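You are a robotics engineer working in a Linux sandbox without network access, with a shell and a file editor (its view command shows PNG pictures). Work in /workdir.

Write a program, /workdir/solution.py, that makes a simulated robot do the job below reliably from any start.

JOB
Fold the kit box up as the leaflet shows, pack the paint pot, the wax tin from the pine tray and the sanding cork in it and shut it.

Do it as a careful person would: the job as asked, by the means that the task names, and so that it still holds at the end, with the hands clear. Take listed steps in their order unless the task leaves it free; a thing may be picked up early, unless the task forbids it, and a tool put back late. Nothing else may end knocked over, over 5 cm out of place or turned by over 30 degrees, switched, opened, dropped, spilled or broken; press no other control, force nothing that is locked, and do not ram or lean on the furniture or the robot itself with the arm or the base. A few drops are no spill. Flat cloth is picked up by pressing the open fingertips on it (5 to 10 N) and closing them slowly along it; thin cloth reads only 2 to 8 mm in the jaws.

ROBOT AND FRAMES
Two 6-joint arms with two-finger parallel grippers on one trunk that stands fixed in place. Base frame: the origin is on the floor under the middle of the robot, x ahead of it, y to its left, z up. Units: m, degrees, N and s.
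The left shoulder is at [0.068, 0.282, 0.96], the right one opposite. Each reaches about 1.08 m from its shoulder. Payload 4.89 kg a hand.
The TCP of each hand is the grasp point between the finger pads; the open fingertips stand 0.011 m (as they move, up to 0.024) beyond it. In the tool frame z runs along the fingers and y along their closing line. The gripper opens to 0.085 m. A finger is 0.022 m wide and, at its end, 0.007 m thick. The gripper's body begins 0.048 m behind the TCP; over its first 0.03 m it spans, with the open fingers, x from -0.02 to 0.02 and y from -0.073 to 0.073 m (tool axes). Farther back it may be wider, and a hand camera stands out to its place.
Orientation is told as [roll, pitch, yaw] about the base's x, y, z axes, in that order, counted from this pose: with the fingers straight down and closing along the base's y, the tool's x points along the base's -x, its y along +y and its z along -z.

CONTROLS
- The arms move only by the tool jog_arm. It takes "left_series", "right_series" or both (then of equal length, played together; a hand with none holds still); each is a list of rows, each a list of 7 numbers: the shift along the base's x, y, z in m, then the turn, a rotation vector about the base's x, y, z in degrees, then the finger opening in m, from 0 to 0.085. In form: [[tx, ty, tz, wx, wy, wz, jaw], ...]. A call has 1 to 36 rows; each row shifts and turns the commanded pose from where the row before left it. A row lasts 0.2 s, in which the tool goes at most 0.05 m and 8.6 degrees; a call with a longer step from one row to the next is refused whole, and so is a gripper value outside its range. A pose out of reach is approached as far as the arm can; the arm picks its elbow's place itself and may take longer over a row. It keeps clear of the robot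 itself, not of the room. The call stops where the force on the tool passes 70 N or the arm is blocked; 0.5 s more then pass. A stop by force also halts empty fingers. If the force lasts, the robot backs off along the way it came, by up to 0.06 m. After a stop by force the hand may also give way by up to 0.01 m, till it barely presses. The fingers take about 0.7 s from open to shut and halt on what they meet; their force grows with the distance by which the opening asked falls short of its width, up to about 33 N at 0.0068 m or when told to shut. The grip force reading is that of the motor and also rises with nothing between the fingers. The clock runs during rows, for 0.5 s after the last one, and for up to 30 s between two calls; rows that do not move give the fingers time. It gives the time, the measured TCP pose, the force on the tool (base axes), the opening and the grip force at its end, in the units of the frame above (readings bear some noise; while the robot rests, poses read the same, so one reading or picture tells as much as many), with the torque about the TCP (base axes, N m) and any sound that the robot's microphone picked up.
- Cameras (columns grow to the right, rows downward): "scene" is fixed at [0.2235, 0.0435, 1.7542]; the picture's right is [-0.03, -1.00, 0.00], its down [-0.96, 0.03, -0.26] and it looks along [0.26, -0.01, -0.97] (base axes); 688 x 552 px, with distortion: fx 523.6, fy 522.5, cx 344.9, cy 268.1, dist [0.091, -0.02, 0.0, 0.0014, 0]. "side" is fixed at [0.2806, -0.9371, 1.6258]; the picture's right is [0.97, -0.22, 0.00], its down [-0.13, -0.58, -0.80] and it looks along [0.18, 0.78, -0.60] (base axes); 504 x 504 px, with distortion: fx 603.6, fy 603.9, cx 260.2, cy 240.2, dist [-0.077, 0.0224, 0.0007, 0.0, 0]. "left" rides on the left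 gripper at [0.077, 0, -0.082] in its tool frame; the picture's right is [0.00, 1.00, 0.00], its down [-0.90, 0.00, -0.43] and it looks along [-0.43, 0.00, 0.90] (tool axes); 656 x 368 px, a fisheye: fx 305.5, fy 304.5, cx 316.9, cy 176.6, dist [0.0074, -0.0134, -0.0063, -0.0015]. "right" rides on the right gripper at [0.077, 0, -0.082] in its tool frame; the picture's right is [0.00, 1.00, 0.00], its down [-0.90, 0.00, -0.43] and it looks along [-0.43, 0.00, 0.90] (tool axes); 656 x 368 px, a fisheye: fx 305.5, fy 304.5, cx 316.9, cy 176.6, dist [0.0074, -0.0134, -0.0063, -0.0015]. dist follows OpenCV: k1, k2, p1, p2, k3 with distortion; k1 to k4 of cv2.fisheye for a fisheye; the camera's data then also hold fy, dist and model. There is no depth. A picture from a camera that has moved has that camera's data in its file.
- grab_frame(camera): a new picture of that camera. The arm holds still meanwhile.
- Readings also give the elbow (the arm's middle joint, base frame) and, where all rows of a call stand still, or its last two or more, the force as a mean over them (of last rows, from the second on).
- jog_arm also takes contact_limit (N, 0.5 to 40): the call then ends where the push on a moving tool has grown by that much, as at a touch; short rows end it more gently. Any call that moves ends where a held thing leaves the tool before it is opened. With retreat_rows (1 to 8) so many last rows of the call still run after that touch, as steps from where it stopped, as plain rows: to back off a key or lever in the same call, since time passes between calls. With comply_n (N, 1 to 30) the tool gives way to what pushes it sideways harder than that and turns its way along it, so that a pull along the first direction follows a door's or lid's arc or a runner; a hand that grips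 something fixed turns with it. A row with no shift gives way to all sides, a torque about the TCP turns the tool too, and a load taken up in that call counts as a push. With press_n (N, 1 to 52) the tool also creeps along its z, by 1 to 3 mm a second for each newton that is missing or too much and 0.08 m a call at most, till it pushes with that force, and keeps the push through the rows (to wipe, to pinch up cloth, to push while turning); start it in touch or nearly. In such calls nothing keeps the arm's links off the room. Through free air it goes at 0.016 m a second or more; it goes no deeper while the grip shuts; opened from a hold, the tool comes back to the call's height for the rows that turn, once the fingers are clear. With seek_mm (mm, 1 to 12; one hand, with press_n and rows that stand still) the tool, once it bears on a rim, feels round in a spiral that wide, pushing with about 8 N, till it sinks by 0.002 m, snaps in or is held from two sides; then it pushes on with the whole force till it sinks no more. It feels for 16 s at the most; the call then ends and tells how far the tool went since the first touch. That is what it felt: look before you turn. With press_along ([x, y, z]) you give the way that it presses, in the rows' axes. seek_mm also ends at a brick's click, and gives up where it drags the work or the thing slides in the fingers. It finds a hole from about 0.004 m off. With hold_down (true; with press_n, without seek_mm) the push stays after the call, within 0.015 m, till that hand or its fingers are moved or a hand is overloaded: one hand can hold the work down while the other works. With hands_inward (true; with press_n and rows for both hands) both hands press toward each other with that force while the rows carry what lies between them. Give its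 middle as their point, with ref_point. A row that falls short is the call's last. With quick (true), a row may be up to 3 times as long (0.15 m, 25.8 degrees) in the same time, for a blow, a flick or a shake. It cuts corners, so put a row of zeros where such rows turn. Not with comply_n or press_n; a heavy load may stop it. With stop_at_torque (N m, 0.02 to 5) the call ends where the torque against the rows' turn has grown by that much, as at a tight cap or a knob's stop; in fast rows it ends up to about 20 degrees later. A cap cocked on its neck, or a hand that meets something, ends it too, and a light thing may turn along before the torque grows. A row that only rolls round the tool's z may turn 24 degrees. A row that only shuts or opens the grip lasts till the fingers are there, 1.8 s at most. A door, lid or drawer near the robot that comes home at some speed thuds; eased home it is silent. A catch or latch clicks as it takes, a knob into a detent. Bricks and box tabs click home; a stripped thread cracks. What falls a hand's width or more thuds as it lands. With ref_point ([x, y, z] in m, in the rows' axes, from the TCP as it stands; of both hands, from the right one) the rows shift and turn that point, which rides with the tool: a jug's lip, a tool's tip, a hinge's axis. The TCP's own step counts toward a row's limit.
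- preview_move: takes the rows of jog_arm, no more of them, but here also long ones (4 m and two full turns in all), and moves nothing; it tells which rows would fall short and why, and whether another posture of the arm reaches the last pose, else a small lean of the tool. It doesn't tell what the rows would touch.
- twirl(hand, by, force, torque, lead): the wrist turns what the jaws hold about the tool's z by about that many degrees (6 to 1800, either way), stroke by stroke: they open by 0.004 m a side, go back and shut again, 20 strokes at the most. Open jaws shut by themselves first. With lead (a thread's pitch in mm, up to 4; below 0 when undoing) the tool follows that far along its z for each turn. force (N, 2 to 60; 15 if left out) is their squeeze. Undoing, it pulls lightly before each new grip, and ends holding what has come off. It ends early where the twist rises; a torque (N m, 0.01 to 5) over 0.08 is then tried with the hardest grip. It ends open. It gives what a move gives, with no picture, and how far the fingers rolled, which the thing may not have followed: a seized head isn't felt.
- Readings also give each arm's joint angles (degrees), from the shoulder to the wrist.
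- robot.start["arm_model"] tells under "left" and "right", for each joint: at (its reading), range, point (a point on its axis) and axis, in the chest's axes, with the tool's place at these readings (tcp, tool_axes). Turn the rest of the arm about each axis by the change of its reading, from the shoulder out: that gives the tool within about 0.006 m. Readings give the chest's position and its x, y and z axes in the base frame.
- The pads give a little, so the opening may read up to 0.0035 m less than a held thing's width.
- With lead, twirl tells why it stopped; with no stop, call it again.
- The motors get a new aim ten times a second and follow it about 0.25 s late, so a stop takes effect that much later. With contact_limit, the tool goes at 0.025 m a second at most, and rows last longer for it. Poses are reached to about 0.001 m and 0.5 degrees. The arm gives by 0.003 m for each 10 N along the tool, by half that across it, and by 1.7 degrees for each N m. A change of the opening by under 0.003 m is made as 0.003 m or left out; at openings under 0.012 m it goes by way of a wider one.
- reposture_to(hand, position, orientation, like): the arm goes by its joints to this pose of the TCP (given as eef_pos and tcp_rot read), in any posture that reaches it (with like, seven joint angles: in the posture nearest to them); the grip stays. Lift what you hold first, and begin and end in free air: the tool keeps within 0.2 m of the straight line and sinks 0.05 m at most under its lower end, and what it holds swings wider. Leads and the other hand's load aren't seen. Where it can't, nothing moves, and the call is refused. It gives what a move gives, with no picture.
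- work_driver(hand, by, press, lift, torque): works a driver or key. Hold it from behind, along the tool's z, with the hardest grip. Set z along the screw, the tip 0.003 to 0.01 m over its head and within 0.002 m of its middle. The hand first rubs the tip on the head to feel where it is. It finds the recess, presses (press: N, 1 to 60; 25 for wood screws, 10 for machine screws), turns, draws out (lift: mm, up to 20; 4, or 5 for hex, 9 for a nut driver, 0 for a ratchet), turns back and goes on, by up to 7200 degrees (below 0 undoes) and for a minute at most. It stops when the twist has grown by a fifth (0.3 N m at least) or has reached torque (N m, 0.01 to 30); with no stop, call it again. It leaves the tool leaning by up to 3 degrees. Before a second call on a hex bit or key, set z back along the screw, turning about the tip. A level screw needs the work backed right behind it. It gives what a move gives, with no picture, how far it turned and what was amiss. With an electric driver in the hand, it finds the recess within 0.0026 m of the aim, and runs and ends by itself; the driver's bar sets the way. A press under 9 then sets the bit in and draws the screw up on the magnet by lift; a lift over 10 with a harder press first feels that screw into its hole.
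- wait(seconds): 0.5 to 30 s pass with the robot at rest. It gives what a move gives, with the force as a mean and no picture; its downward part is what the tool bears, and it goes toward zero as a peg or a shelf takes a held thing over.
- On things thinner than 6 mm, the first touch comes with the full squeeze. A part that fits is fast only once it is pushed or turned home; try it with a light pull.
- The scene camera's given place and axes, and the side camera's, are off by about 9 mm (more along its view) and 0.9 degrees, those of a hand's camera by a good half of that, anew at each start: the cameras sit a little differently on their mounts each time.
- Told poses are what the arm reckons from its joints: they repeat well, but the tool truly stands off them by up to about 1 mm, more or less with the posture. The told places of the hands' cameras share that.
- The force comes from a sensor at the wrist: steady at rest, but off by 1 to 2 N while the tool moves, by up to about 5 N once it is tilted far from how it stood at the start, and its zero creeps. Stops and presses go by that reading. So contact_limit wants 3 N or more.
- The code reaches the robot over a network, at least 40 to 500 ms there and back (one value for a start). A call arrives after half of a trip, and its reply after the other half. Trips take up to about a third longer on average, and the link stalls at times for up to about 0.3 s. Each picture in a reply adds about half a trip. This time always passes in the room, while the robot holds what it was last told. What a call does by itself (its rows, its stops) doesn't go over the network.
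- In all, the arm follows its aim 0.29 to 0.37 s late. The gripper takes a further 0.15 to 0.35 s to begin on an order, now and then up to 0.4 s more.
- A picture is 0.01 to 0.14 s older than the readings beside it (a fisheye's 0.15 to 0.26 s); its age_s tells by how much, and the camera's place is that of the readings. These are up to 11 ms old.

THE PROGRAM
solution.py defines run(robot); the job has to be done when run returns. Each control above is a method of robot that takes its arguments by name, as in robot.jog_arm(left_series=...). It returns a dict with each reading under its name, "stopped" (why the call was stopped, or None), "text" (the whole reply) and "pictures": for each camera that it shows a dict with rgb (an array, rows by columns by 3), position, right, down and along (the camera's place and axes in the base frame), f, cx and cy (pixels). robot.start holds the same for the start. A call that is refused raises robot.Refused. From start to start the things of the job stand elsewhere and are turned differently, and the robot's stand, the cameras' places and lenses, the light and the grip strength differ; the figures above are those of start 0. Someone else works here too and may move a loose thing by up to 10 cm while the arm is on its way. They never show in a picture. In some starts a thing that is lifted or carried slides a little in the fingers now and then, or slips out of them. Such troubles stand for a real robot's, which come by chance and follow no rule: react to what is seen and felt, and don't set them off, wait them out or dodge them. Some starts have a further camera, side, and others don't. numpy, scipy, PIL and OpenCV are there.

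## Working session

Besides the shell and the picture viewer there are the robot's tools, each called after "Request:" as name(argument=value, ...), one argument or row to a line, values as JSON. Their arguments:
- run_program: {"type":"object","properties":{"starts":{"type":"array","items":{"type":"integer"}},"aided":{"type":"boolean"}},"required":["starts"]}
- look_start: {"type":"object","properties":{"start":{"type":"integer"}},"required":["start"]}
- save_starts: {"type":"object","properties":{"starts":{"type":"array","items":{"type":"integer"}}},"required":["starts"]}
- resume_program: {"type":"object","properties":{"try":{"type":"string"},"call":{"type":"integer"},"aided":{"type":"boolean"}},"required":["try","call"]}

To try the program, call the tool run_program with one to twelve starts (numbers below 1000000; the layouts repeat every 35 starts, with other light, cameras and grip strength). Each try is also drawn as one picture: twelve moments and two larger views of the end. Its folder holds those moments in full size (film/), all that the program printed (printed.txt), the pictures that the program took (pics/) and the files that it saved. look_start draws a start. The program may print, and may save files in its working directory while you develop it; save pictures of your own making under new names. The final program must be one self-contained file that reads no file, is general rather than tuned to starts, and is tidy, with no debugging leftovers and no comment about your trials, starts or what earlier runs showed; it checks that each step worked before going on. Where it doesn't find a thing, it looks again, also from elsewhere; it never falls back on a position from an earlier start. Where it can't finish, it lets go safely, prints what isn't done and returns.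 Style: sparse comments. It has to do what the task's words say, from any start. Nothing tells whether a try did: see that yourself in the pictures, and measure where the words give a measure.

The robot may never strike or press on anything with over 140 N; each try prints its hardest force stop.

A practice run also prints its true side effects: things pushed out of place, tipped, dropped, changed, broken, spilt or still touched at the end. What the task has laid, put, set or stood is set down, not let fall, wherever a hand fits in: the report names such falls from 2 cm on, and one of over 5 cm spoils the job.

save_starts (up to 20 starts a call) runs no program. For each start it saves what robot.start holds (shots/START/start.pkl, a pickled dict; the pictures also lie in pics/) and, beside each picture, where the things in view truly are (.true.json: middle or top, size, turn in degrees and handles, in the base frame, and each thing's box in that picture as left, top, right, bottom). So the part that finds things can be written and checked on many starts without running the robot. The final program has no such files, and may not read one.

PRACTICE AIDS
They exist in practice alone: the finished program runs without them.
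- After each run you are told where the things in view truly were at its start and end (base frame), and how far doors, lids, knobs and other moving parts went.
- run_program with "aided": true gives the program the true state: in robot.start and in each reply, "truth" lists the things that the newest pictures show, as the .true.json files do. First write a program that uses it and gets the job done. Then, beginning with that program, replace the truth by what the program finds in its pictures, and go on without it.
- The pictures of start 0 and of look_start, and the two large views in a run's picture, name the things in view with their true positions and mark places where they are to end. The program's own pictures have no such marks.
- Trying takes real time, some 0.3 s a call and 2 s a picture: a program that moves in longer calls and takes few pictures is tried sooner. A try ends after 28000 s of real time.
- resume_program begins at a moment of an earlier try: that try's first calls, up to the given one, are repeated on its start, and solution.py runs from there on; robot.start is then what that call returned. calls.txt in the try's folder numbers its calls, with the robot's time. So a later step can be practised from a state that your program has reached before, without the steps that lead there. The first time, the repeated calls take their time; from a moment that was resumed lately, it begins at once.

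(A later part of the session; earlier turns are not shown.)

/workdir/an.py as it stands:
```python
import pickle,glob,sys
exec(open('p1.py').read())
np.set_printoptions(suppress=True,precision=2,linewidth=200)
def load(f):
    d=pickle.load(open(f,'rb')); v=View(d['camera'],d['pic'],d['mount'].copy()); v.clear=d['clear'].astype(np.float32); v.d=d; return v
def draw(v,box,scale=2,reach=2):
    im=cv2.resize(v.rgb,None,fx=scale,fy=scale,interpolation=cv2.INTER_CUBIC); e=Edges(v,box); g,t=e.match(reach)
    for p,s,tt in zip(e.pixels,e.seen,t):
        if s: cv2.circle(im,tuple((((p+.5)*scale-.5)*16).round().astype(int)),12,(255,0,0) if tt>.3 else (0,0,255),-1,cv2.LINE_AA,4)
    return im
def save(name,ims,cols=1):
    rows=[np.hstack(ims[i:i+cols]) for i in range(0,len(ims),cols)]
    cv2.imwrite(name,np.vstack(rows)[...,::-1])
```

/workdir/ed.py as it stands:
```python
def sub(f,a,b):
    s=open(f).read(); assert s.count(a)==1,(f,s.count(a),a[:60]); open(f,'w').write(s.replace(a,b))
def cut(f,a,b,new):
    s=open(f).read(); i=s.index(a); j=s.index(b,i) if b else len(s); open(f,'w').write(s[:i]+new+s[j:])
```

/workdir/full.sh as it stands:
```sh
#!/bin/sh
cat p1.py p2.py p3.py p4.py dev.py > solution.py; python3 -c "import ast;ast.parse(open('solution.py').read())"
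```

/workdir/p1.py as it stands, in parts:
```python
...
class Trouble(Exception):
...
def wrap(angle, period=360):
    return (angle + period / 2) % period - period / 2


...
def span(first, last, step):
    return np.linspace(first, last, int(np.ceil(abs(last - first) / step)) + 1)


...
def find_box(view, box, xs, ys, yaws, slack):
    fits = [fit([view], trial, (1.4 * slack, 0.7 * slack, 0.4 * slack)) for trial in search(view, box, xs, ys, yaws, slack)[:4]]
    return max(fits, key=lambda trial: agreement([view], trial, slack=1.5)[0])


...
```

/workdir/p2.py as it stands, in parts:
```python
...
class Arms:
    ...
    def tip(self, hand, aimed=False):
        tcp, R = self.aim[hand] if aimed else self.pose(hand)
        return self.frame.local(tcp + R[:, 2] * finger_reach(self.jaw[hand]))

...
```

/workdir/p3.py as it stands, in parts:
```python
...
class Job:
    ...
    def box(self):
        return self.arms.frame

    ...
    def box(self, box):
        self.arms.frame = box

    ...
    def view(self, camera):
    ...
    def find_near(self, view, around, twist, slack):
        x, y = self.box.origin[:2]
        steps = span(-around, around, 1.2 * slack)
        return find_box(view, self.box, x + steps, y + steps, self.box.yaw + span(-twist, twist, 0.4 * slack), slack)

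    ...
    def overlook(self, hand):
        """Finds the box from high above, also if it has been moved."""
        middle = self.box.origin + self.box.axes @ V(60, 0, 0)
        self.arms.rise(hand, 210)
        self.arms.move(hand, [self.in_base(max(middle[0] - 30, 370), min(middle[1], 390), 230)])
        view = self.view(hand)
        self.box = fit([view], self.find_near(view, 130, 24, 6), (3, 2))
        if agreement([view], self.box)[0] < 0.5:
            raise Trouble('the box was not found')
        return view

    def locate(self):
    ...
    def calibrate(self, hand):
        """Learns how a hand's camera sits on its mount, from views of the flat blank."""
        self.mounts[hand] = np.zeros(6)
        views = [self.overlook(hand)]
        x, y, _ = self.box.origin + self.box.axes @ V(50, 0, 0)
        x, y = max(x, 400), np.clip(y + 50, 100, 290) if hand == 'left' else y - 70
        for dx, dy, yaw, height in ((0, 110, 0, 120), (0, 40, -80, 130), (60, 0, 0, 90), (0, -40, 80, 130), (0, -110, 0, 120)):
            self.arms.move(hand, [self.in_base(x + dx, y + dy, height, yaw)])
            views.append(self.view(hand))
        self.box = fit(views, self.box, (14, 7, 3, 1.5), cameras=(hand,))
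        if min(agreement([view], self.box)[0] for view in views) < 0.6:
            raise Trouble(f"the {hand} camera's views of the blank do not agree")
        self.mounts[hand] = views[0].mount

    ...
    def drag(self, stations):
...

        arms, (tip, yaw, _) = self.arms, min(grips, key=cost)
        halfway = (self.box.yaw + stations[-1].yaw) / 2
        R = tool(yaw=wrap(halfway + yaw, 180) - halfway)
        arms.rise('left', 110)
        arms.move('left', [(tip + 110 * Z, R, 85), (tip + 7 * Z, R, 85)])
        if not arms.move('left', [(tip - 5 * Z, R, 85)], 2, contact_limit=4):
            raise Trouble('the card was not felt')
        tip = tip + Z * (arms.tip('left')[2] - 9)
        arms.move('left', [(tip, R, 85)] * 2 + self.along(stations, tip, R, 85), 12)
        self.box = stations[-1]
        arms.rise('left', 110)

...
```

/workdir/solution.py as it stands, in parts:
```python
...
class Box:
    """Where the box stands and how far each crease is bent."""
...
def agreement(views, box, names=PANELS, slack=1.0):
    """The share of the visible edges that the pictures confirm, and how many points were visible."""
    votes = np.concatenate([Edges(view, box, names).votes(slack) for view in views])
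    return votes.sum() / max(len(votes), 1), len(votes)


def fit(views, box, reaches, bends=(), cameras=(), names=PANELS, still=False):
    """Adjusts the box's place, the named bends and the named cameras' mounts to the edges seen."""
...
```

Request:
run_program(
  starts=[23,25,14],
  aided=true,
)

```text
start 23: the program ran to its end; ended at 987 s after 532 calls; force stops 1, the hardest at 70 N; side effects: none; picture: runs/047_start23/film.png
truly, at the start (base frame, m): kit box middle [0.446, 0.189, 0.741], turned 52.0 degrees; paint pot middle [0.318, -0.01, 0.756], turned -102.0 degrees; kit box inside top [0.445, 0.189, 0.742], turned 52.0 degrees; wax tin middle [0.393, -0.025, 0.754], turned -102.0 degrees; sanding cork middle [0.469, -0.04, 0.754], turned -102.0 degrees; kit box right side middle [0.513, 0.276, 0.741], turned to -0.0 degrees (shut 90.0, open 0.0); pine tray middle [0.395, -0.025, 0.746], turned -102.0 degrees; kit box left front ear middle [0.456, 0.043, 0.741], turned to -0.0 degrees (shut 90.0, open 0.0); kit box right back ear middle [0.437, 0.334, 0.741], turned to 0.0 degrees (shut 90.0, open 0.0); kit box right front ear middle [0.59, 0.217, 0.741], turned to -0.0 degrees (shut 90.0, open 0.0); kit box inner wall middle [0.568, 0.095, 0.741], turned to 0.0 degrees (shut 90.0, open 0.0); kit box wall top middle [0.545, 0.112, 0.741], turned to -0.0 degrees (shut 90.0, open 0.0); box leaflet middle [0.842, 0.036, 0.873], turned -84.0 degrees; kit box front wall middle [0.523, 0.13, 0.741], turned to -0.0 degrees (shut 90.0, open 0.0); kit box right lid wing middle [0.355, 0.385, 0.741], turned to 0.0 degrees (shut 90.0, open 0.0); kit box left side middle [0.379, 0.101, 0.741], turned to -0.0 degrees (shut 90.0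, open 0.0)
truly, at the end (base frame, m): kit box middle [0.43, 0.184, 0.741], turned -179.0 degrees; paint pot middle [0.46, 0.213, 0.754], turned 169.0 degrees; kit box inside top [0.43, 0.183, 0.742], turned -179.0 degrees; wax tin middle [0.457, 0.152, 0.752], turned 169.0 degrees; sanding cork middle [0.398, 0.184, 0.752], turned 91.0 degrees; kit box wall top middle [0.429, 0.252, 0.794], turned to 84.3 degrees (shut 90.0, open 0.0); kit box front wall middle [0.429, 0.254, 0.768], turned to 89.5 degrees (shut 90.0, open 0.0); kit box lid flap middle [0.429, 0.245, 0.771], turned to 87.4 degrees (shut 90.0, open 0.0); kit box inner wall middle [0.429, 0.249, 0.768], turned to 94.9 degrees (shut 90.0, open 0.0); kit box left front ear middle [0.484, 0.252, 0.768], turned to 89.6 degrees (shut 90.0, open 0.0); kit box right front ear middle [0.375, 0.251, 0.768], turned to 89.6 degrees (shut 90.0, open 0.0); kit box lid middle [0.43, 0.178, 0.794], turned to 92.5 degrees (shut 90.0, open 0.0); kit box left lid wing middle [0.511, 0.183, 0.773], turned to 88.0 degrees (shut 90.0, open 0.0); kit box right lid wing middle [0.349, 0.181, 0.773], turned to 88.0 degrees (shut 90.0, open 0.0); kit box left side middle [0.514, 0.185, 0.768], turned to 89.3 degrees (shut 90.0, open 0.0); kit box right side middle [0.346, 0.183, 0.768], turned to 89.3 degrees (shut 90.0, open 0.0)
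truly, parts that move: kit box right side turns from 90 (shut) to 0 (open) degrees: -0 at the start, -0 to 145 on the way, 89.3 at the end; kit box left front ear turns from 90 (shut) to 0 (open) degrees: -0 at the start, -17.6 to 157.9 on the way, 89.6 at the end; kit box right back ear turns from 90 (shut) to 0 (open) degrees: 0 at the start, -14.7 to 154.2 on the way, 89.5 at the end; kit box right front ear turns from 90 (shut) to 0 (open) degrees: -0 at the start, -14.8 to 156.3 on the way, 89.6 at the end; kit box inner wall turns from 90 (shut) to 0 (open) degrees: 0 at the start, 0 to 126.7 on the way, 94.9 at the end; kit box wall top turns from 90 (shut) to 0 (open) degrees: -0 at the start, -0.1 to 88.5 on the way, 84.3 at the end; kit box front wall turns from 90 (shut) to 0 (open) degrees: -0 at the start, -0 to 90.6 on the way, 89.5 at the end; kit box right lid wing turns from 90 (shut) to 0 (open) degrees: 0 at the start, 0 to 148.5 on the way, 88 at the end
Trouble with locking the front wall: stopped in row 9 (left hand): the force on the tool passed its limit at 70 N (the readings are from after the stop); the commanded pose is now the measured one
The box is folded, packed and shut.

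start 25: the program ran to its end; ended at 906 s after 482 calls; force stops 0; side effects: none; picture: runs/047_start25/film.png
truly, at the start (base frame, m): kit box middle [0.474, 0.264, 0.741], turned 30.0 degrees; paint pot middle [0.294, 0.056, 0.756], turned -163.0 degrees; kit box inside top [0.473, 0.265, 0.742], turned 30.0 degrees; wax tin middle [0.315, -0.017, 0.754], turned -163.0 degrees; sanding cork middle [0.338, -0.092, 0.754], turned -163.0 degrees; kit box right lid wing middle [0.464, 0.481, 0.741], turned to 0.0 degrees (shut 90.0, open 0.0); kit box right back ear middle [0.521, 0.402, 0.741], turned to 0.0 degrees (shut 90.0, open 0.0); box leaflet middle [0.853, 0.063, 0.873], turned -89.0 degrees; kit box lid middle [0.379, 0.427, 0.741], turned to 0.0 degrees (shut 90.0, open 0.0); kit box right side middle [0.569, 0.319, 0.741], turned to -0.0 degrees (shut 90.0, open 0.0); kit box inner wall middle [0.551, 0.131, 0.741], turned to 0.0 degrees (shut 90.0, open 0.0); kit box back wall middle [0.426, 0.347, 0.741], turned to -0.0 degrees (shut 90.0, open 0.0); kit box lid flap middle [0.334, 0.503, 0.741], turned to 0.0 degrees (shut 90.0, open 0.0); kit box wall top middle [0.537, 0.156, 0.741], turned to -0.0 degrees (shut 90.0, open 0.0); kit box front wall middle [0.523, 0.181, 0.741], turned to -0.0 degrees (shut 90.0, open 0.0); kit box left front ear middle [0.428, 0.125, 0.741], turned to -0.0 degrees (shut 90.0, open 0.0)
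truly, at the end (base frame, m): kit box middle [0.444, 0.179, 0.741], turned 180.0 degrees; paint pot middle [0.474, 0.209, 0.754], turned 146.0 degrees; kit box inside top [0.444, 0.178, 0.742], turned 180.0 degrees; wax tin middle [0.473, 0.147, 0.752], turned 147.0 degrees; sanding cork middle [0.413, 0.178, 0.752], turned 90.0 degrees; kit box wall top middle [0.445, 0.247, 0.794], turned to 84.4 degrees (shut 90.0, open 0.0); kit box front wall middle [0.445, 0.249, 0.768], turned to 89.5 degrees (shut 90.0, open 0.0); kit box lid flap middle [0.445, 0.24, 0.771], turned to 87.5 degrees (shut 90.0, open 0.0); kit box inner wall middle [0.445, 0.244, 0.768], turned to 94.8 degrees (shut 90.0, open 0.0); kit box right front ear middle [0.39, 0.247, 0.768], turned to 89.6 degrees (shut 90.0, open 0.0); kit box left front ear middle [0.499, 0.246, 0.768], turned to 89.6 degrees (shut 90.0, open 0.0); kit box lid middle [0.444, 0.173, 0.794], turned to 92.3 degrees (shut 90.0, open 0.0); kit box right lid wing middle [0.364, 0.177, 0.774], turned to 88.0 degrees (shut 90.0, open 0.0); kit box right side middle [0.361, 0.179, 0.768], turned to 89.3 degrees (shut 90.0, open 0.0); kit box left lid wing middle [0.525, 0.177, 0.774], turned to 88.0 degrees (shut 90.0, open 0.0); kit box left side middle [0.528, 0.179, 0.768], turned to 89.3 degrees (shut 90.0, open 0.0)
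truly, parts that move: kit box right lid wing turns from 90 (shut) to 0 (open) degrees: 0 at the start, 0 to 148.1 on the way, 88 at the end; kit box right back ear turns from 90 (shut) to 0 (open) degrees: 0 at the start, -19.1 to 154.6 on the way, 89.5 at the end; kit box lid turns from 90 (shut) to 0 (open) degrees: 0 at the start, -1.3 to 92.3 on the way, 92.3 at the end; kit box right side turns from 90 (shut) to 0 (open) degrees: -0 at the start, -0 to 146 on the way, 89.3 at the end; kit box inner wall turns from 90 (shut) to 0 (open) degrees: 0 at the start, 0 to 128.2 on the way, 94.8 at the end; kit box back wall turns from 90 (shut) to 0 (open) degrees: -0 at the start, -0.3 to 90.5 on the way, 87.7 at the end; kit box lid flap turns from 90 (shut) to 0 (open) degrees: 0 at the start, 0 to 109.3 on the way, 87.5 at the end; kit box wall top turns from 90 (shut) to 0 (open) degrees: -0 at the start, -0.2 to 88.8 on the way, 84.4 at the end
The box is folded, packed and shut.

start 14: the program ran to its end; ended at 90 s after 62 calls; force stops 0; side effects: none; picture: runs/047_start14/film.png
truly, at the start (base frame, m): kit box middle [0.54, 0.322, 0.741], turned -23.0 degrees; paint pot middle [0.463, 0.038, 0.756], turned -161.0 degrees; kit box inside top [0.54, 0.324, 0.742], turned -23.0 degrees; wax tin middle [0.488, -0.034, 0.754], turned -161.0 degrees; sanding cork middle [0.513, -0.107, 0.754], turned -161.0 degrees; kit box back wall middle [0.578, 0.411, 0.741], turned to -0.0 degrees (shut 90.0, open 0.0); kit box lid middle [0.614, 0.496, 0.741], turned to 0.0 degrees (shut 90.0, open 0.0); pine tray middle [0.488, -0.036, 0.746], turned -161.0 degrees; kit box left back ear middle [0.477, 0.454, 0.741], turned to 0.0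 degrees (shut 90.0, open 0.0); kit box left lid wing middle [0.524, 0.539, 0.741], turned to 0.0 degrees (shut 90.0, open 0.0); kit box right back ear middle [0.678, 0.367, 0.741], turned to 0.0 degrees (shut 90.0, open 0.0); kit box right lid wing middle [0.708, 0.459, 0.741], turned to 0.0 degrees (shut 90.0, open 0.0); kit box left side middle [0.438, 0.366, 0.741], turned to -0.0 degrees (shut 90.0, open 0.0); kit box lid flap middle [0.649, 0.577, 0.741], turned to 0.0 degrees (shut 90.0, open 0.0); kit box right side middle [0.641, 0.279, 0.741], turned to -0.0 degrees (shut 90.0, open 0.0); kit box front wall middle [0.501, 0.234, 0.741], turned to -0.0 degrees (shut 90.0, open 0.0)
truly, at the end (base frame, m): kit box middle [0.54, 0.322, 0.741], turned -23.0 degrees; paint pot middle [0.463, 0.038, 0.756], turned -161.0 degrees; kit box inside top [0.54, 0.324, 0.742], turned -23.0 degrees; wax tin middle [0.488, -0.034, 0.754], turned -161.0 degrees; sanding cork middle [0.513, -0.107, 0.754], turned -161.0 degrees; kit box left side middle [0.438, 0.366, 0.741], turned to -0.0 degrees (shut 90.0, open 0.0); kit box left back ear middle [0.477, 0.454, 0.741], turned to 0.0 degrees (shut 90.0, open 0.0); kit box left front ear middle [0.401, 0.277, 0.741], turned to -0.0 degrees (shut 90.0, open 0.0); kit box back wall middle [0.578, 0.411, 0.741], turned to -0.0 degrees (shut 90.0, open 0.0); kit box front wall middle [0.501, 0.234, 0.741], turned to -0.0 degrees (shut 90.0, open 0.0); kit box left lid wing middle [0.524, 0.539, 0.741], turned to 0.0 degrees (shut 90.0, open 0.0); kit box wall top middle [0.49, 0.208, 0.741], turned to -0.0 degrees (shut 90.0, open 0.0); kit box lid middle [0.614, 0.496, 0.741], turned to 0.0 degrees (shut 90.0, open 0.0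); kit box inner wall middle [0.479, 0.181, 0.741], turned to 0.0 degrees (shut 90.0, open 0.0); kit box right side middle [0.641, 0.279, 0.741], turned to -0.0 degrees (shut 90.0, open 0.0); kit box right back ear middle [0.678, 0.367, 0.741], turned to 0.0 degrees (shut 90.0, open 0.0)
truly, parts that move: kit box back wall turns from 90 (shut) to 0 (open) degrees: -0 at the start, -0 to -0 on the way, -0 at the end; kit box lid turns from 90 (shut) to 0 (open) degrees: 0 at the start, 0 to 0 on the way, 0 at the end; kit box left back ear turns from 90 (shut) to 0 (open) degrees: 0 at the start, 0 to 0 on the way, 0 at the end; kit box left lid wing turns from 90 (shut) to 0 (open) degrees: 0 at the start, 0 to 0 on the way, 0 at the end; kit box right back ear turns from 90 (shut) to 0 (open) degrees: 0 at the start, 0 to 0 on the way, 0 at the end; kit box right lid wing turns from 90 (shut) to 0 (open) degrees: 0 at the start, 0 to 0 on the way, 0 at the end; kit box left side turns from 90 (shut) to 0 (open) degrees: -0 at the start, -0 to -0 on the way, -0 at the end; kit box lid flap turns from 90 (shut) to 0 (open) degrees: 0 at the start, 0 to 0 on the way, 0 at the end
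Trouble with finding the box: the box was not found
Trouble with finding the box: the box was not found
Trouble with finding the box: the box was not found
Trouble with finding the box: the box was not found
Not done: finding the box, laying it out, raising the sides, turning the ears in, locking the front wall, folding the flap and wings, raising the back wall, packing, shutting the lid.
```

```bash
cd /workdir && cp solution.py good_047.py; grep -B3 -A3 TROUBLE runs/047_start23/log.txt | cut -c1-260; cat runs/047_start14/log.txt | cut -c1-200 | head -8; ls runs/047_start14/v*.pkl | head -5; cat > t5.py <<'EOF'
from an import *
import glob
ims=[]
for f in sorted(glob.glob('runs/047_start14/v*.pkl'))[:4]:
    v=load(f); d=v.d; t=d['true']; tb=Box((*t[0][:2],740),t[1],t[2])
    b=fit([v],tb,(14,7,3)); print(f[-8:],d['camera'],d['by'],d['box'][0],d['box'][1],'true fit',b.origin,b.yaw,agreement([v],b,slack=1.5))
    im=draw(v,b,1); ims.append(cv2.resize(im,(int(im.shape[1]*460/im.shape[0]),460)))
cv2.imwrite('o.png',np.hstack(ims[:3])[...,::-1])
EOF
python3 t5.py
```

```text
[210 404s] == turn_ears_in
[217 417s] overl 404,215,0 err 1.0,0.4,0.2
[222 428s] jog_arm stopped in row 9 (left hand): the force on the tool passed its limit at 70 N (the readings are from after the  []
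[222 428s] TROUBLE in drag stopped in row 9 (left hand): the force on the tool passed its limit at 70 N (the readings are from after the stop); the commanded pose is now the measured one tips [  5.2 -36.3   1.5] [  43.8 -635.6  319.6] open 86.4 85.2 []
[227 439s] -- let_go
[233 445s] overl 410,186,2 err 0.5,1.0,-0.3
[233 445s] -- locate
[6 8s] TROUBLE in overlook the box was not found tips [ 32.7  33.1 229.2] [-727.4 -193.4  320.9] open 85.2 85.2 []
[11 18s] -- let_go
[17 24s] TROUBLE in overlook the box was not found tips [ 33.7  33.7 230.4] [-727.6 -194.7  319.6] open 85.2 85.2 []
[17 24s] -- recover
[23 32s] TROUBLE in overlook the box was not found tips [ 33.6  33.6 230.4] [-727.5 -195.2  319.6] open 85.2 85.2 []
[28 42s] -- let_go
[34 48s] TROUBLE in overlook the box was not found tips [ 32.8  33.7 229.5] [-728.8 -193.5  319.5] open 85.2 85.2 []
[34 48s] -- recover
runs/047_start14/v002.pkl
runs/047_start14/v006.pkl
runs/047_start14/v013.pkl
runs/047_start14/v017.pkl
runs/047_start14/v019.pkl
v002.pkl scene locate [480. 190. 740.] 0.0 true fit [531.19 315.76 740.  ] 66.300158312984 (np.float32(0.9576247), 411)
v006.pkl left overlook [531.21 315.79 740.  ] 66.30044060265293 true fit [543.71 327.09 740.  ] 67.86113441092574 (np.float32(0.546093), 358)
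v013.pkl scene locate [543.65 327.23 740.  ] 67.90636515846748 true fit [531.19 315.75 740.  ] 66.30688722930776 (np.float32(0.9575355), 411)
v017.pkl left overlook [531.21 315.79 740.  ] 66.30682256291962 true fit [543.93 327.11 740.  ] 67.82885670103256 (np.float32(0.5497603), 358)
```

View /workdir/o.png

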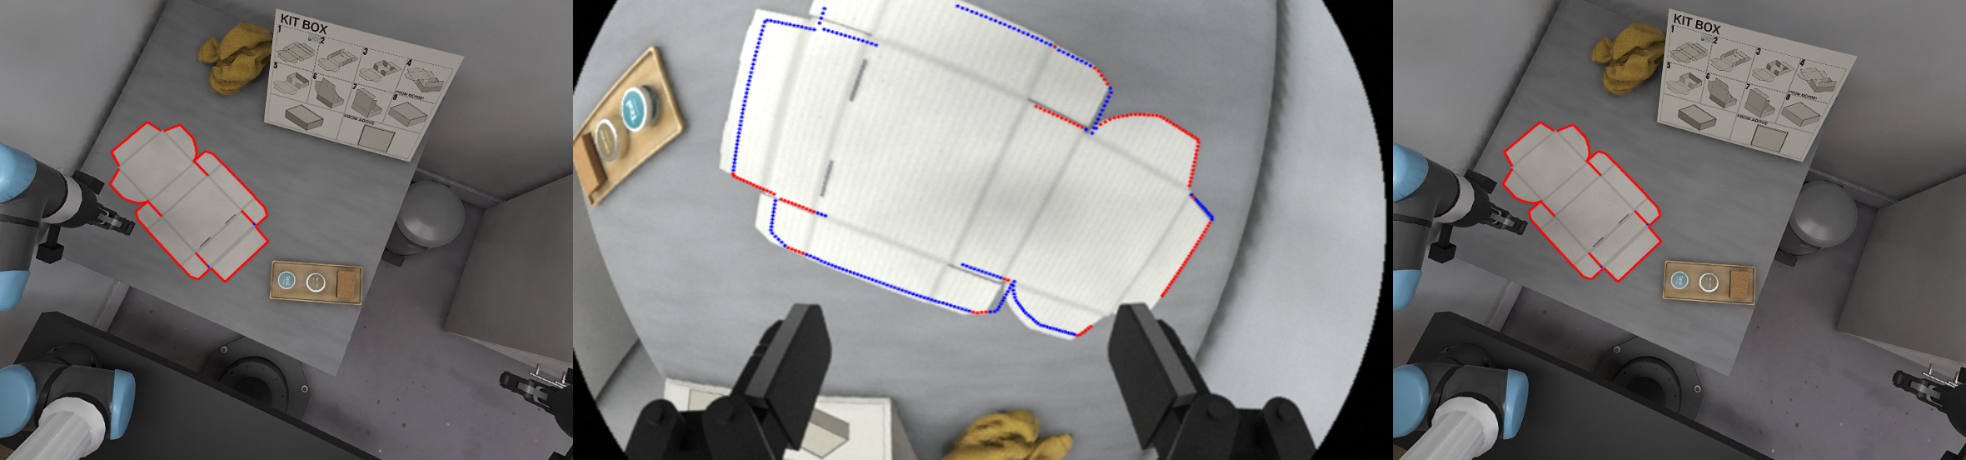

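```bash
cd /workdir && cat > x.py <<'EOF'
from ed import *
sub('p3.py',"""        self.box = fit([view], self.find_near(view, 130, 24, 6), (3, 2))
        if agreement([view], self.box)[0] < 0.5:
            raise Trouble('the box was not found')
        return view
""","""        self.box = self.find_near(view, 130, 24, 6)
        self.box = fit([view], self.box, (3, 2)) if view.mount.any() else fit([view], self.box, (14, 7, 3), cameras=(hand,))
        if agreement([view], self.box)[0] < 0.5:
            raise Trouble('the box was not found')
        return view
""")
sub('p3.py',"        views = [self.overlook(hand)]\n","        views = [self.overlook(hand)]\n        views[0].mount = self.mounts[hand]\n")
sub('p3.py',"arms.tip('left')[2] - 9)","arms.tip('left')[2] - 7.5)")
EOF
python3 x.py; ./full.sh; cat > t5.py <<'EOF'
from an import *
import glob
for f in sorted(glob.glob('runs/0[34]*/v006.pkl')):
    v=load(f); d=v.d; t=d['true']; box=Box(*d['box'])
    if v.mount.any() or d['by']!='overlook' or not t: continue
    x,y=box.origin[:2]; steps=span(-130,130,7.2)
    b=find_box(v,box,x+steps,y+steps,box.yaw+span(-24,24,2.4),6); a0=agreement([v],b)[0]
    b=fit([v],b,(14,7,3),cameras=('left',)); print(f[5:16],'%.2f %.2f'%(a0,agreement([v],b)[0]),(b.origin-t[0])[:2],round(wrap(b.yaw-t[1]),1),v.mount)
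EOF
python3 t5.py
```

```text
031_start21 0.91 0.91 [ 0.86 -6.18] -0.4 [ 0.5   0.57 -0.79  0.21 -0.82 -0.11]
032_start16 0.95 0.98 [ 4.4  -1.62] -0.2 [ 0.14  0.13 -1.02 -0.56 -0.27 -0.1 ]
034_start16 0.95 0.98 [ 4.59 -1.65] -0.2 [ 0.13  0.   -0.77 -0.61 -0.25 -0.1 ]
034_start21 0.91 0.91 [ 0.8  -5.88] -0.4 [ 0.48  0.64 -0.98  0.22 -0.78 -0.11]
035_start16 0.95 0.97 [ 4.71 -1.59] -0.2 [ 0.14 -0.02 -0.78 -0.61 -0.24 -0.09]
037_start0/ 0.97 0.97 [ 1.23 -3.15] -0.2 [ 0.36  0.35  0.05  0.33 -0.56 -0.12]
037_start21 0.90 0.91 [ 0.92 -5.97] -0.5 [ 0.5   0.55 -0.77  0.2  -0.79 -0.11]
037_start23 0.90 0.97 [-5.39  0.71] 0.0 [-0.14 -1.09  5.64 -0.01  0.28  0.12]
037_start25 0.63 0.96 [2.  0.2] 1.2 [ 0.24 -1.15  8.88  0.01  0.39  0.13]
040_start23 0.90 0.97 [-5.25  0.41] 0.0 [-0.1  -1.14  5.61 -0.04  0.24  0.11]
040_start25 0.62 0.97 [ 2.13 -0.21] 1.2 [ 0.3  -1.15  9.04  0.01  0.32  0.13]
047_start14 0.48 0.99 [ 0.93 -1.71] -0.5 [ 0.57 -0.19 12.05  0.06  0.07 -0.01]
047_start23 0.91 0.97 [-4.72  0.4 ] 0.0 [-0.19 -1.01  5.9  -0.09  0.26  0.12]
047_start25 0.62 0.97 [2.01 0.07] 1.2 [ 0.29 -1.15  8.95  0.    0.34  0.13]
```

Request:
run_program(
  starts=[14,9,2,8],
  aided=true,
)

```text
start 14: the program ran to its end; ended at 941 s after 493 calls; force stops 0; side effects: none; picture: runs/048_start14/film.png
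truly, at the start (base frame, m): kit box middle [0.54, 0.322, 0.741], turned -23.0 degrees; paint pot middle [0.463, 0.038, 0.756], turned -161.0 degrees; kit box inside top [0.54, 0.324, 0.742], turned -23.0 degrees; wax tin middle [0.488, -0.034, 0.754], turned -161.0 degrees; sanding cork middle [0.513, -0.107, 0.754], turned -161.0 degrees; kit box back wall middle [0.578, 0.411, 0.741], turned to -0.0 degrees (shut 90.0, open 0.0); kit box lid middle [0.614, 0.496, 0.741], turned to 0.0 degrees (shut 90.0, open 0.0); pine tray middle [0.488, -0.036, 0.746], turned -161.0 degrees; kit box left back ear middle [0.477, 0.454, 0.741], turned to 0.0 degrees (shut 90.0, open 0.0); kit box left lid wing middle [0.524, 0.539, 0.741], turned to 0.0 degrees (shut 90.0, open 0.0); kit box right back ear middle [0.678, 0.367, 0.741], turned to 0.0 degrees (shut 90.0, open 0.0); kit box right lid wing middle [0.708, 0.459, 0.741], turned to 0.0 degrees (shut 90.0, open 0.0); kit box left side middle [0.438, 0.366, 0.741], turned to -0.0 degrees (shut 90.0, open 0.0); kit box lid flap middle [0.649, 0.577, 0.741], turned to 0.0 degrees (shut 90.0, open 0.0); kit box right side middle [0.641, 0.279, 0.741], turned to -0.0 degrees (shut 90.0, open 0.0); kit box front wall middle [0.501, 0.234, 0.741], turned to -0.0 degrees (shut 90.0, open 0.0)
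truly, at the end (base frame, m): kit box middle [0.446, 0.172, 0.741], turned -179.0 degrees; paint pot middle [0.478, 0.201, 0.754], turned 145.0 degrees; kit box inside top [0.446, 0.171, 0.742], turned -179.0 degrees; wax tin middle [0.478, 0.139, 0.752], turned 149.0 degrees; sanding cork middle [0.415, 0.171, 0.752], turned 91.0 degrees; kit box wall top middle [0.445, 0.24, 0.794], turned to 84.5 degrees (shut 90.0, open 0.0); kit box lid flap middle [0.445, 0.233, 0.773], turned to 88.0 degrees (shut 90.0, open 0.0); kit box front wall middle [0.445, 0.242, 0.768], turned to 89.5 degrees (shut 90.0, open 0.0); kit box inner wall middle [0.445, 0.237, 0.768], turned to 94.7 degrees (shut 90.0, open 0.0); kit box right front ear middle [0.391, 0.239, 0.768], turned to 89.6 degrees (shut 90.0, open 0.0); kit box left front ear middle [0.5, 0.24, 0.768], turned to 89.6 degrees (shut 90.0, open 0.0); kit box lid middle [0.446, 0.167, 0.795], turned to 91.8 degrees (shut 90.0, open 0.0); kit box right lid wing middle [0.366, 0.169, 0.774], turned to 88.0 degrees (shut 90.0, open 0.0); kit box right side middle [0.363, 0.171, 0.768], turned to 89.2 degrees (shut 90.0, open 0.0); kit box left lid wing middle [0.527, 0.172, 0.774], turned to 88.0 degrees (shut 90.0, open 0.0); kit box left side middle [0.53, 0.174, 0.768], turned to 89.2 degrees (shut 90.0, open 0.0)
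truly, parts that move: kit box back wall turns from 90 (shut) to 0 (open) degrees: -0 at the start, -0.3 to 90.5 on the way, 87.7 at the end; kit box lid turns from 90 (shut) to 0 (open) degrees: 0 at the start, -3.8 to 91.8 on the way, 91.8 at the end; kit box left back ear turns from 90 (shut) to 0 (open) degrees: 0 at the start, -18.2 to 155.1 on the way, 89.5 at the end; kit box left lid wing turns from 90 (shut) to 0 (open) degrees: 0 at the start, 0 to 148.4 on the way, 88 at the end; kit box right back ear turns from 90 (shut) to 0 (open) degrees: 0 at the start, -22.1 to 153.3 on the way, 89.5 at the end; kit box right lid wing turns from 90 (shut) to 0 (open) degrees: 0 at the start, 0 to 146.7 on the way, 88 at the end; kit box left side turns from 90 (shut) to 0 (open) degrees: -0 at the start, -0 to 145.7 on the way, 89.2 at the end; kit box lid flap turns from 90 (shut) to 0 (open) degrees: 0 at the start, 0 to 108.6 on the way, 88 at the end
The box is folded, packed and shut.

start 9: the program ran to its end; ended at 1160 s after 513 calls; force stops 0; side effects: none; picture: runs/048_start9/film.png
truly, at the start (base frame, m): kit box middle [0.531, 0.19, 0.741], turned -7.0 degrees; paint pot middle [0.375, -0.015, 0.756], turned -107.0 degrees; kit box inside top [0.531, 0.191, 0.742], turned -7.0 degrees; wax tin middle [0.448, -0.037, 0.754], turned -107.0 degrees; sanding cork middle [0.522, -0.06, 0.754], turned -107.0 degrees; kit box right lid wing middle [0.654, 0.368, 0.741], turned to 0.0 degrees (shut 90.0, open 0.0); kit box right back ear middle [0.651, 0.271, 0.741], turned to 0.0 degrees (shut 90.0, open 0.0); kit box lid middle [0.554, 0.377, 0.741], turned to 0.0 degrees (shut 90.0, open 0.0); kit box back wall middle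 [0.543, 0.285, 0.741], turned to -0.0 degrees (shut 90.0, open 0.0); kit box lid flap middle [0.564, 0.465, 0.741], turned to 0.0 degrees (shut 90.0, open 0.0); kit box right side middle [0.64, 0.176, 0.741], turned to -0.0 degrees (shut 90.0, open 0.0); kit box left lid wing middle [0.455, 0.393, 0.741], turned to 0.0 degrees (shut 90.0, open 0.0); kit box left back ear middle [0.434, 0.298, 0.741], turned to 0.0 degrees (shut 90.0, open 0.0); kit box left side middle [0.422, 0.203, 0.741], turned to -0.0 degrees (shut 90.0, open 0.0); kit box right front ear middle [0.628, 0.081, 0.741], turned to -0.0 degrees (shut 90.0, open 0.0); kit box front wall middle [0.519, 0.094, 0.741], turned to -0.0 degrees (shut 90.0, open 0.0)
truly, at the end (base frame, m): kit box middle [0.421, 0.184, 0.741], turned 180.0 degrees; paint pot middle [0.453, 0.211, 0.754], turned 163.0 degrees; kit box inside top [0.421, 0.183, 0.742], turned 180.0 degrees; wax tin middle [0.449, 0.152, 0.752], turned 167.0 degrees; sanding cork middle [0.389, 0.182, 0.752], turned 90.0 degrees; kit box wall top middle [0.421, 0.252, 0.794], turned to 84.7 degrees (shut 90.0, open 0.0); kit box front wall middle [0.421, 0.254, 0.768], turned to 89.5 degrees (shut 90.0, open 0.0); kit box lid flap middle [0.421, 0.245, 0.771], turned to 87.3 degrees (shut 90.0, open 0.0); kit box inner wall middle [0.421, 0.249, 0.768], turned to 94.4 degrees (shut 90.0, open 0.0); kit box left front ear middle [0.475, 0.251, 0.768], turned to 89.6 degrees (shut 90.0, open 0.0); kit box right front ear middle [0.366, 0.252, 0.768], turned to 89.6 degrees (shut 90.0, open 0.0); kit box lid middle [0.421, 0.178, 0.794], turned to 92.6 degrees (shut 90.0, open 0.0); kit box left lid wing middle [0.501, 0.182, 0.773], turned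 to 88.0 degrees (shut 90.0, open 0.0); kit box right lid wing middle [0.34, 0.182, 0.773], turned to 88.0 degrees (shut 90.0, open 0.0); kit box left side middle [0.504, 0.184, 0.768], turned to 89.3 degrees (shut 90.0, open 0.0); kit box right side middle [0.337, 0.184, 0.768], turned to 89.3 degrees (shut 90.0, open 0.0)
truly, parts that move: kit box right lid wing turns from 90 (shut) to 0 (open) degrees: 0 at the start, 0 to 145.9 on the way, 88 at the end; kit box right back ear turns from 90 (shut) to 0 (open) degrees: 0 at the start, -19.1 to 154.7 on the way, 89.5 at the end; kit box lid turns from 90 (shut) to 0 (open) degrees: 0 at the start, -1.8 to 92.6 on the way, 92.6 at the end; kit box back wall turns from 90 (shut) to 0 (open) degrees: -0 at the start, -0.3 to 90.5 on the way, 87.7 at the end; kit box lid flap turns from 90 (shut) to 0 (open) degrees: 0 at the start, 0 to 110.2 on the way, 87.3 at the end; kit box right side turns from 90 (shut) to 0 (open) degrees: -0 at the start, -0 to 146 on the way, 89.3 at the end; kit box left lid wing turns from 90 (shut) to 0 (open) degrees: 0 at the start, 0 to 145.5 on the way, 88 at the end; kit box left back ear turns from 90 (shut) to 0 (open) degrees: 0 at the start, -14.3 to 154.5 on the way, 89.5 at the end
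The wax tin left the fingers; looking for it.
The box is folded, packed and shut.

start 2: the program ran to its end; ended at 966 s after 478 calls; force stops 0; side effects: none; picture: runs/048_start2/film.png
truly, at the start (base frame, m): kit box middle [0.457, 0.196, 0.741], turned 37.0 degrees; paint pot middle [0.384, -0.181, 0.756], turned -86.0 degrees; kit box inside top [0.456, 0.197, 0.742], turned 37.0 degrees; wax tin middle [0.46, -0.176, 0.754], turned -86.0 degrees; sanding cork middle [0.538, -0.171, 0.754], turned -86.0 degrees; pine tray middle [0.462, -0.176, 0.746], turned -86.0 degrees; kit box right side middle [0.545, 0.262, 0.741], turned to -0.0 degrees (shut 90.0, open 0.0); kit box right front ear middle [0.603, 0.184, 0.741], turned to -0.0 degrees (shut 90.0, open 0.0); kit box front wall middle [0.515, 0.119, 0.741], turned to -0.0 degrees (shut 90.0, open 0.0); kit box wall top middle [0.532, 0.096, 0.741], turned to 0.0 degrees (shut 90.0, open 0.0); kit box right back ear middle [0.488, 0.338, 0.741], turned to 0.0 degrees (shut 90.0, open 0.0); kit box inner wall middle [0.549, 0.073, 0.741], turned to 0.0 degrees (shut 90.0, open 0.0); kit box back wall middle [0.4, 0.273, 0.741], turned to -0.0 degrees (shut 90.0, open 0.0); kit box left front ear middle [0.427, 0.053, 0.741], turned to -0.0 degrees (shut 90.0, open 0.0); kit box left side middle [0.369, 0.13, 0.741], turned to -0.0 degrees (shut 90.0, open 0.0); kit box right lid wing middle [0.422, 0.41, 0.741], turned to 0.0 degrees (shut 90.0, open 0.0)
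truly, at the end (base frame, m): kit box middle [0.43, 0.174, 0.741], turned 180.0 degrees; paint pot middle [0.46, 0.204, 0.754], turned -176.0 degrees; kit box inside top [0.43, 0.173, 0.742], turned 180.0 degrees; wax tin middle [0.46, 0.143, 0.752], turned -176.0 degrees; sanding cork middle [0.397, 0.174, 0.752], turned -91.0 degrees; kit box wall top middle [0.43, 0.241, 0.794], turned to 83.9 degrees (shut 90.0, open 0.0); kit box front wall middle [0.43, 0.244, 0.768], turned to 89.5 degrees (shut 90.0, open 0.0); kit box lid flap middle [0.43, 0.235, 0.771], turned to 87.4 degrees (shut 90.0, open 0.0); kit box inner wall middle [0.43, 0.238, 0.768], turned to 95.3 degrees (shut 90.0, open 0.0); kit box right front ear middle [0.375, 0.241, 0.768], turned to 89.6 degrees (shut 90.0, open 0.0); kit box left front ear middle [0.484, 0.241, 0.768], turned to 89.6 degrees (shut 90.0, open 0.0); kit box lid middle [0.43, 0.168, 0.794], turned to 92.4 degrees (shut 90.0, open 0.0); kit box right lid wing middle [0.349, 0.172, 0.773], turned to 88.0 degrees (shut 90.0, open 0.0); kit box left lid wing middle [0.51, 0.171, 0.773], turned to 88.0 degrees (shut 90.0, open 0.0); kit box right side middle [0.346, 0.174, 0.768], turned to 89.3 degrees (shut 90.0, open 0.0); kit box left side middle [0.514, 0.174, 0.768], turned to 89.3 degrees (shut 90.0, open 0.0)
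truly, parts that move: kit box right side turns from 90 (shut) to 0 (open) degrees: -0 at the start, -0 to 145.8 on the way, 89.3 at the end; kit box right front ear turns from 90 (shut) to 0 (open) degrees: -0 at the start, -18.4 to 155.5 on the way, 89.6 at the end; kit box front wall turns from 90 (shut) to 0 (open) degrees: -0 at the start, -0 to 90.5 on the way, 89.5 at the end; kit box wall top turns from 90 (shut) to 0 (open) degrees: 0 at the start, 0 to 87.2 on the way, 83.9 at the end; kit box right back ear turns from 90 (shut) to 0 (open) degrees: 0 at the start, -18.4 to 155.1 on the way, 89.5 at the end; kit box inner wall turns from 90 (shut) to 0 (open) degrees: 0 at the start, 0 to 125.8 on the way, 95.3 at the end; kit box back wall turns from 90 (shut) to 0 (open) degrees: -0 at the start, -0.1 to 90.5 on the way, 87.7 at the end; kit box left front ear turns from 90 (shut) to 0 (open) degrees: -0 at the start, -18.5 to 155.7 on the way, 89.6 at the end
The box is folded, packed and shut.

start 8: the program ran to its end; ended at 947 s after 488 calls; force stops 0; side effects: none; picture: runs/048_start8/film.png
truly, at the start (base frame, m): kit box middle [0.46, 0.213, 0.741], turned -150.0 degrees; paint pot middle [0.327, -0.21, 0.756], turned -1.0 degrees; kit box inside top [0.461, 0.212, 0.742], turned -150.0 degrees; wax tin middle [0.328, -0.134, 0.754], turned -1.0 degrees; sanding cork middle [0.329, -0.056, 0.754], turned -1.0 degrees; kit box left back ear middle [0.603, 0.186, 0.741], turned to 0.0 degrees (shut 90.0, open 0.0); kit box left side middle [0.555, 0.269, 0.741], turned to -0.0 degrees (shut 90.0, open 0.0); kit box lid flap middle [0.6, -0.026, 0.741], turned to 0.0 degrees (shut 90.0, open 0.0); kit box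 back wall middle [0.509, 0.13, 0.741], turned to -0.0 degrees (shut 90.0, open 0.0); kit box left lid wing middle [0.644, 0.097, 0.741], turned to 0.0 degrees (shut 90.0, open 0.0); kit box right lid wing middle [0.47, -0.003, 0.741], turned to 0.0 degrees (shut 90.0, open 0.0); kit box left front ear middle [0.507, 0.352, 0.741], turned to -0.0 degrees (shut 90.0, open 0.0); pine tray middle [0.328, -0.132, 0.746], turned -1.0 degrees; kit box lid middle [0.555, 0.05, 0.741], turned to 0.0 degrees (shut 90.0, open 0.0); kit box front wall middle [0.412, 0.296, 0.741], turned to -0.0 degrees (shut 90.0, open 0.0); kit box wall top middle [0.397, 0.321, 0.741], turned to -0.0 degrees (shut 90.0, open 0.0)
truly, at the end (base frame, m): kit box middle [0.431, 0.174, 0.741], turned -180.0 degrees; paint pot middle [0.462, 0.201, 0.754], turned -145.0 degrees; kit box inside top [0.431, 0.173, 0.742], turned -180.0 degrees; wax tin middle [0.46, 0.143, 0.752], turned -35.0 degrees; sanding cork middle [0.399, 0.175, 0.752], turned -90.0 degrees; kit box wall top middle [0.431, 0.241, 0.794], turned to 84.1 degrees (shut 90.0, open 0.0); kit box lid flap middle [0.431, 0.235, 0.773], turned to 88.2 degrees (shut 90.0, open 0.0); kit box front wall middle [0.431, 0.244, 0.768], turned to 89.5 degrees (shut 90.0, open 0.0); kit box inner wall middle [0.431, 0.239, 0.768], turned to 95.1 degrees (shut 90.0, open 0.0); kit box right front ear middle [0.376, 0.241, 0.768], turned to 89.6 degrees (shut 90.0, open 0.0); kit box left front ear middle [0.485, 0.241, 0.768], turned to 89.6 degrees (shut 90.0, open 0.0); kit box lid middle [0.431, 0.168, 0.795], turned to 91.6 degrees (shut 90.0, open 0.0); kit box right lid wing middle [0.35, 0.172, 0.775], turned to 88.0 degrees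 (shut 90.0, open 0.0); kit box left lid wing middle [0.512, 0.172, 0.775], turned to 88.0 degrees (shut 90.0, open 0.0); kit box right side middle [0.347, 0.174, 0.768], turned to 89.2 degrees (shut 90.0, open 0.0); kit box left side middle [0.515, 0.174, 0.768], turned to 89.2 degrees (shut 90.0, open 0.0)
truly, parts that move: kit box left back ear turns from 90 (shut) to 0 (open) degrees: 0 at the start, -16.2 to 154.7 on the way, 89.5 at the end; kit box left side turns from 90 (shut) to 0 (open) degrees: -0 at the start, -0 to 145.1 on the way, 89.2 at the end; kit box lid flap turns from 90 (shut) to 0 (open) degrees: 0 at the start, 0 to 107.6 on the way, 88.2 at the end; kit box back wall turns from 90 (shut) to 0 (open) degrees: -0 at the start, -0.4 to 90.5 on the way, 87.7 at the end; kit box left lid wing turns from 90 (shut) to 0 (open) degrees: 0 at the start, 0 to 146.3 on the way, 88 at the end; kit box right lid wing turns from 90 (shut) to 0 (open) degrees: 0 at the start, 0 to 148.6 on the way, 88 at the end; kit box left front ear turns from 90 (shut) to 0 (open) degrees: -0 at the start, -16.4 to 155 on the way, 89.6 at the end; kit box lid turns from 90 (shut) to 0 (open) degrees: 0 at the start, -4.2 to 91.6 on the way, 91.6 at the end
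The box is folded, packed and shut.
```

```bash
cd /workdir; cp solution.py good_048.py; cat p1.py p2.py p3.py p4.py > final_048.py; sed -n '/== raise_back/,$p' runs/048_start9/log.txt | cut -c1-200; echo; grep -c . runs/048_start9/log.txt; grep "==" runs/048_start9/log.txt | tr '\n' ' '; echo; sed -n '/== pack/,$p' runs/048_start8/log.txt runs/048_start14/log.txt | grep -E "lid=|shut" | cut -c1-160
```

```text
[397 902s] == raise_back
[409 924s] pick paint pot [374.5 -16.2] true (array([375., -16., 756.]), 0) open 45.6
[412 930s] lookr 379,173,-1 err 0.5,-1.5,0.2
[419 942s] lookr 380,173,-1 err 0.7,-1.6,0.1
[419 942s] is_packed paint pot [352.7 205.4] true (array([353., 207., 754.]), 0) open 84.9
[429 965s] pick wax tin [447.5 -39.2] true (array([448., -39., 754.]), 0) open 51.9
[441 991s] pick wax tin [435.7 -35.5] true (array([436., -35., 756.]), 0) open 51.6
[444 996s] lookr 380,174,-1 err 0.8,-1.4,0.0
[451 1009s] lookr 379,173,-1 err 0.5,-1.9,0.2
[451 1009s] is_packed wax tin [411.5 200.1] true (array([412., 203., 752.]), 0) open 85.2
[461 1030s] pick sanding cork [522.7 -62.5] true (array([523., -61., 756.]), 0) open 44.7
[464 1036s] lookr 380,173,-1 err 0.7,-1.9,0.3
[471 1049s] lookr 380,173,-1 err -0.3,-1.9,0.1
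[471 1049s] is_packed sanding cork [380.7 141.1] true (array([381., 143., 752.]), 0) open 84.9
[471 1049s] == pack
[477 1061s] overl 379,175,-1 err -1.3,-0.1,0.3
[487 1087s] overl 419,184,-90 err -1.3,0.5,-0.1
[491 1094s] lookl 419,185,-90 err -0.7,1.0,-0.1
[512 1154s] lookl 419,179,-90 err -1.5,-4.8,-0.1 back=90(88) lid=91(93) flap=69(87)
[513 1160s] == shut

63
[29 54s] == survey [84 169s] == lay_out [146 305s] == raise_sides [202 472s] == turn_ears_in [266 617s] == lock_front [375 847s] == crease_lid [397 902s] == raise_back [471 1049s] == pack [513 1160s] == shut 
[466 890s] lookl 431,175,-90 err -0.1,1.5,-0.0 lid=4(-2)
[487 942s] lookl 431,171,-90 err -0.0,-3.2,0.1 back=90(88) lid=90(92) flap=70(88)
[488 946s] == shut
[492 936s] lookl 446,171,-89 err -0.2,-1.4,-0.2 back=90(88) lid=89(92) flap=76(88) wR=83(88)
[493 940s] == shut
```

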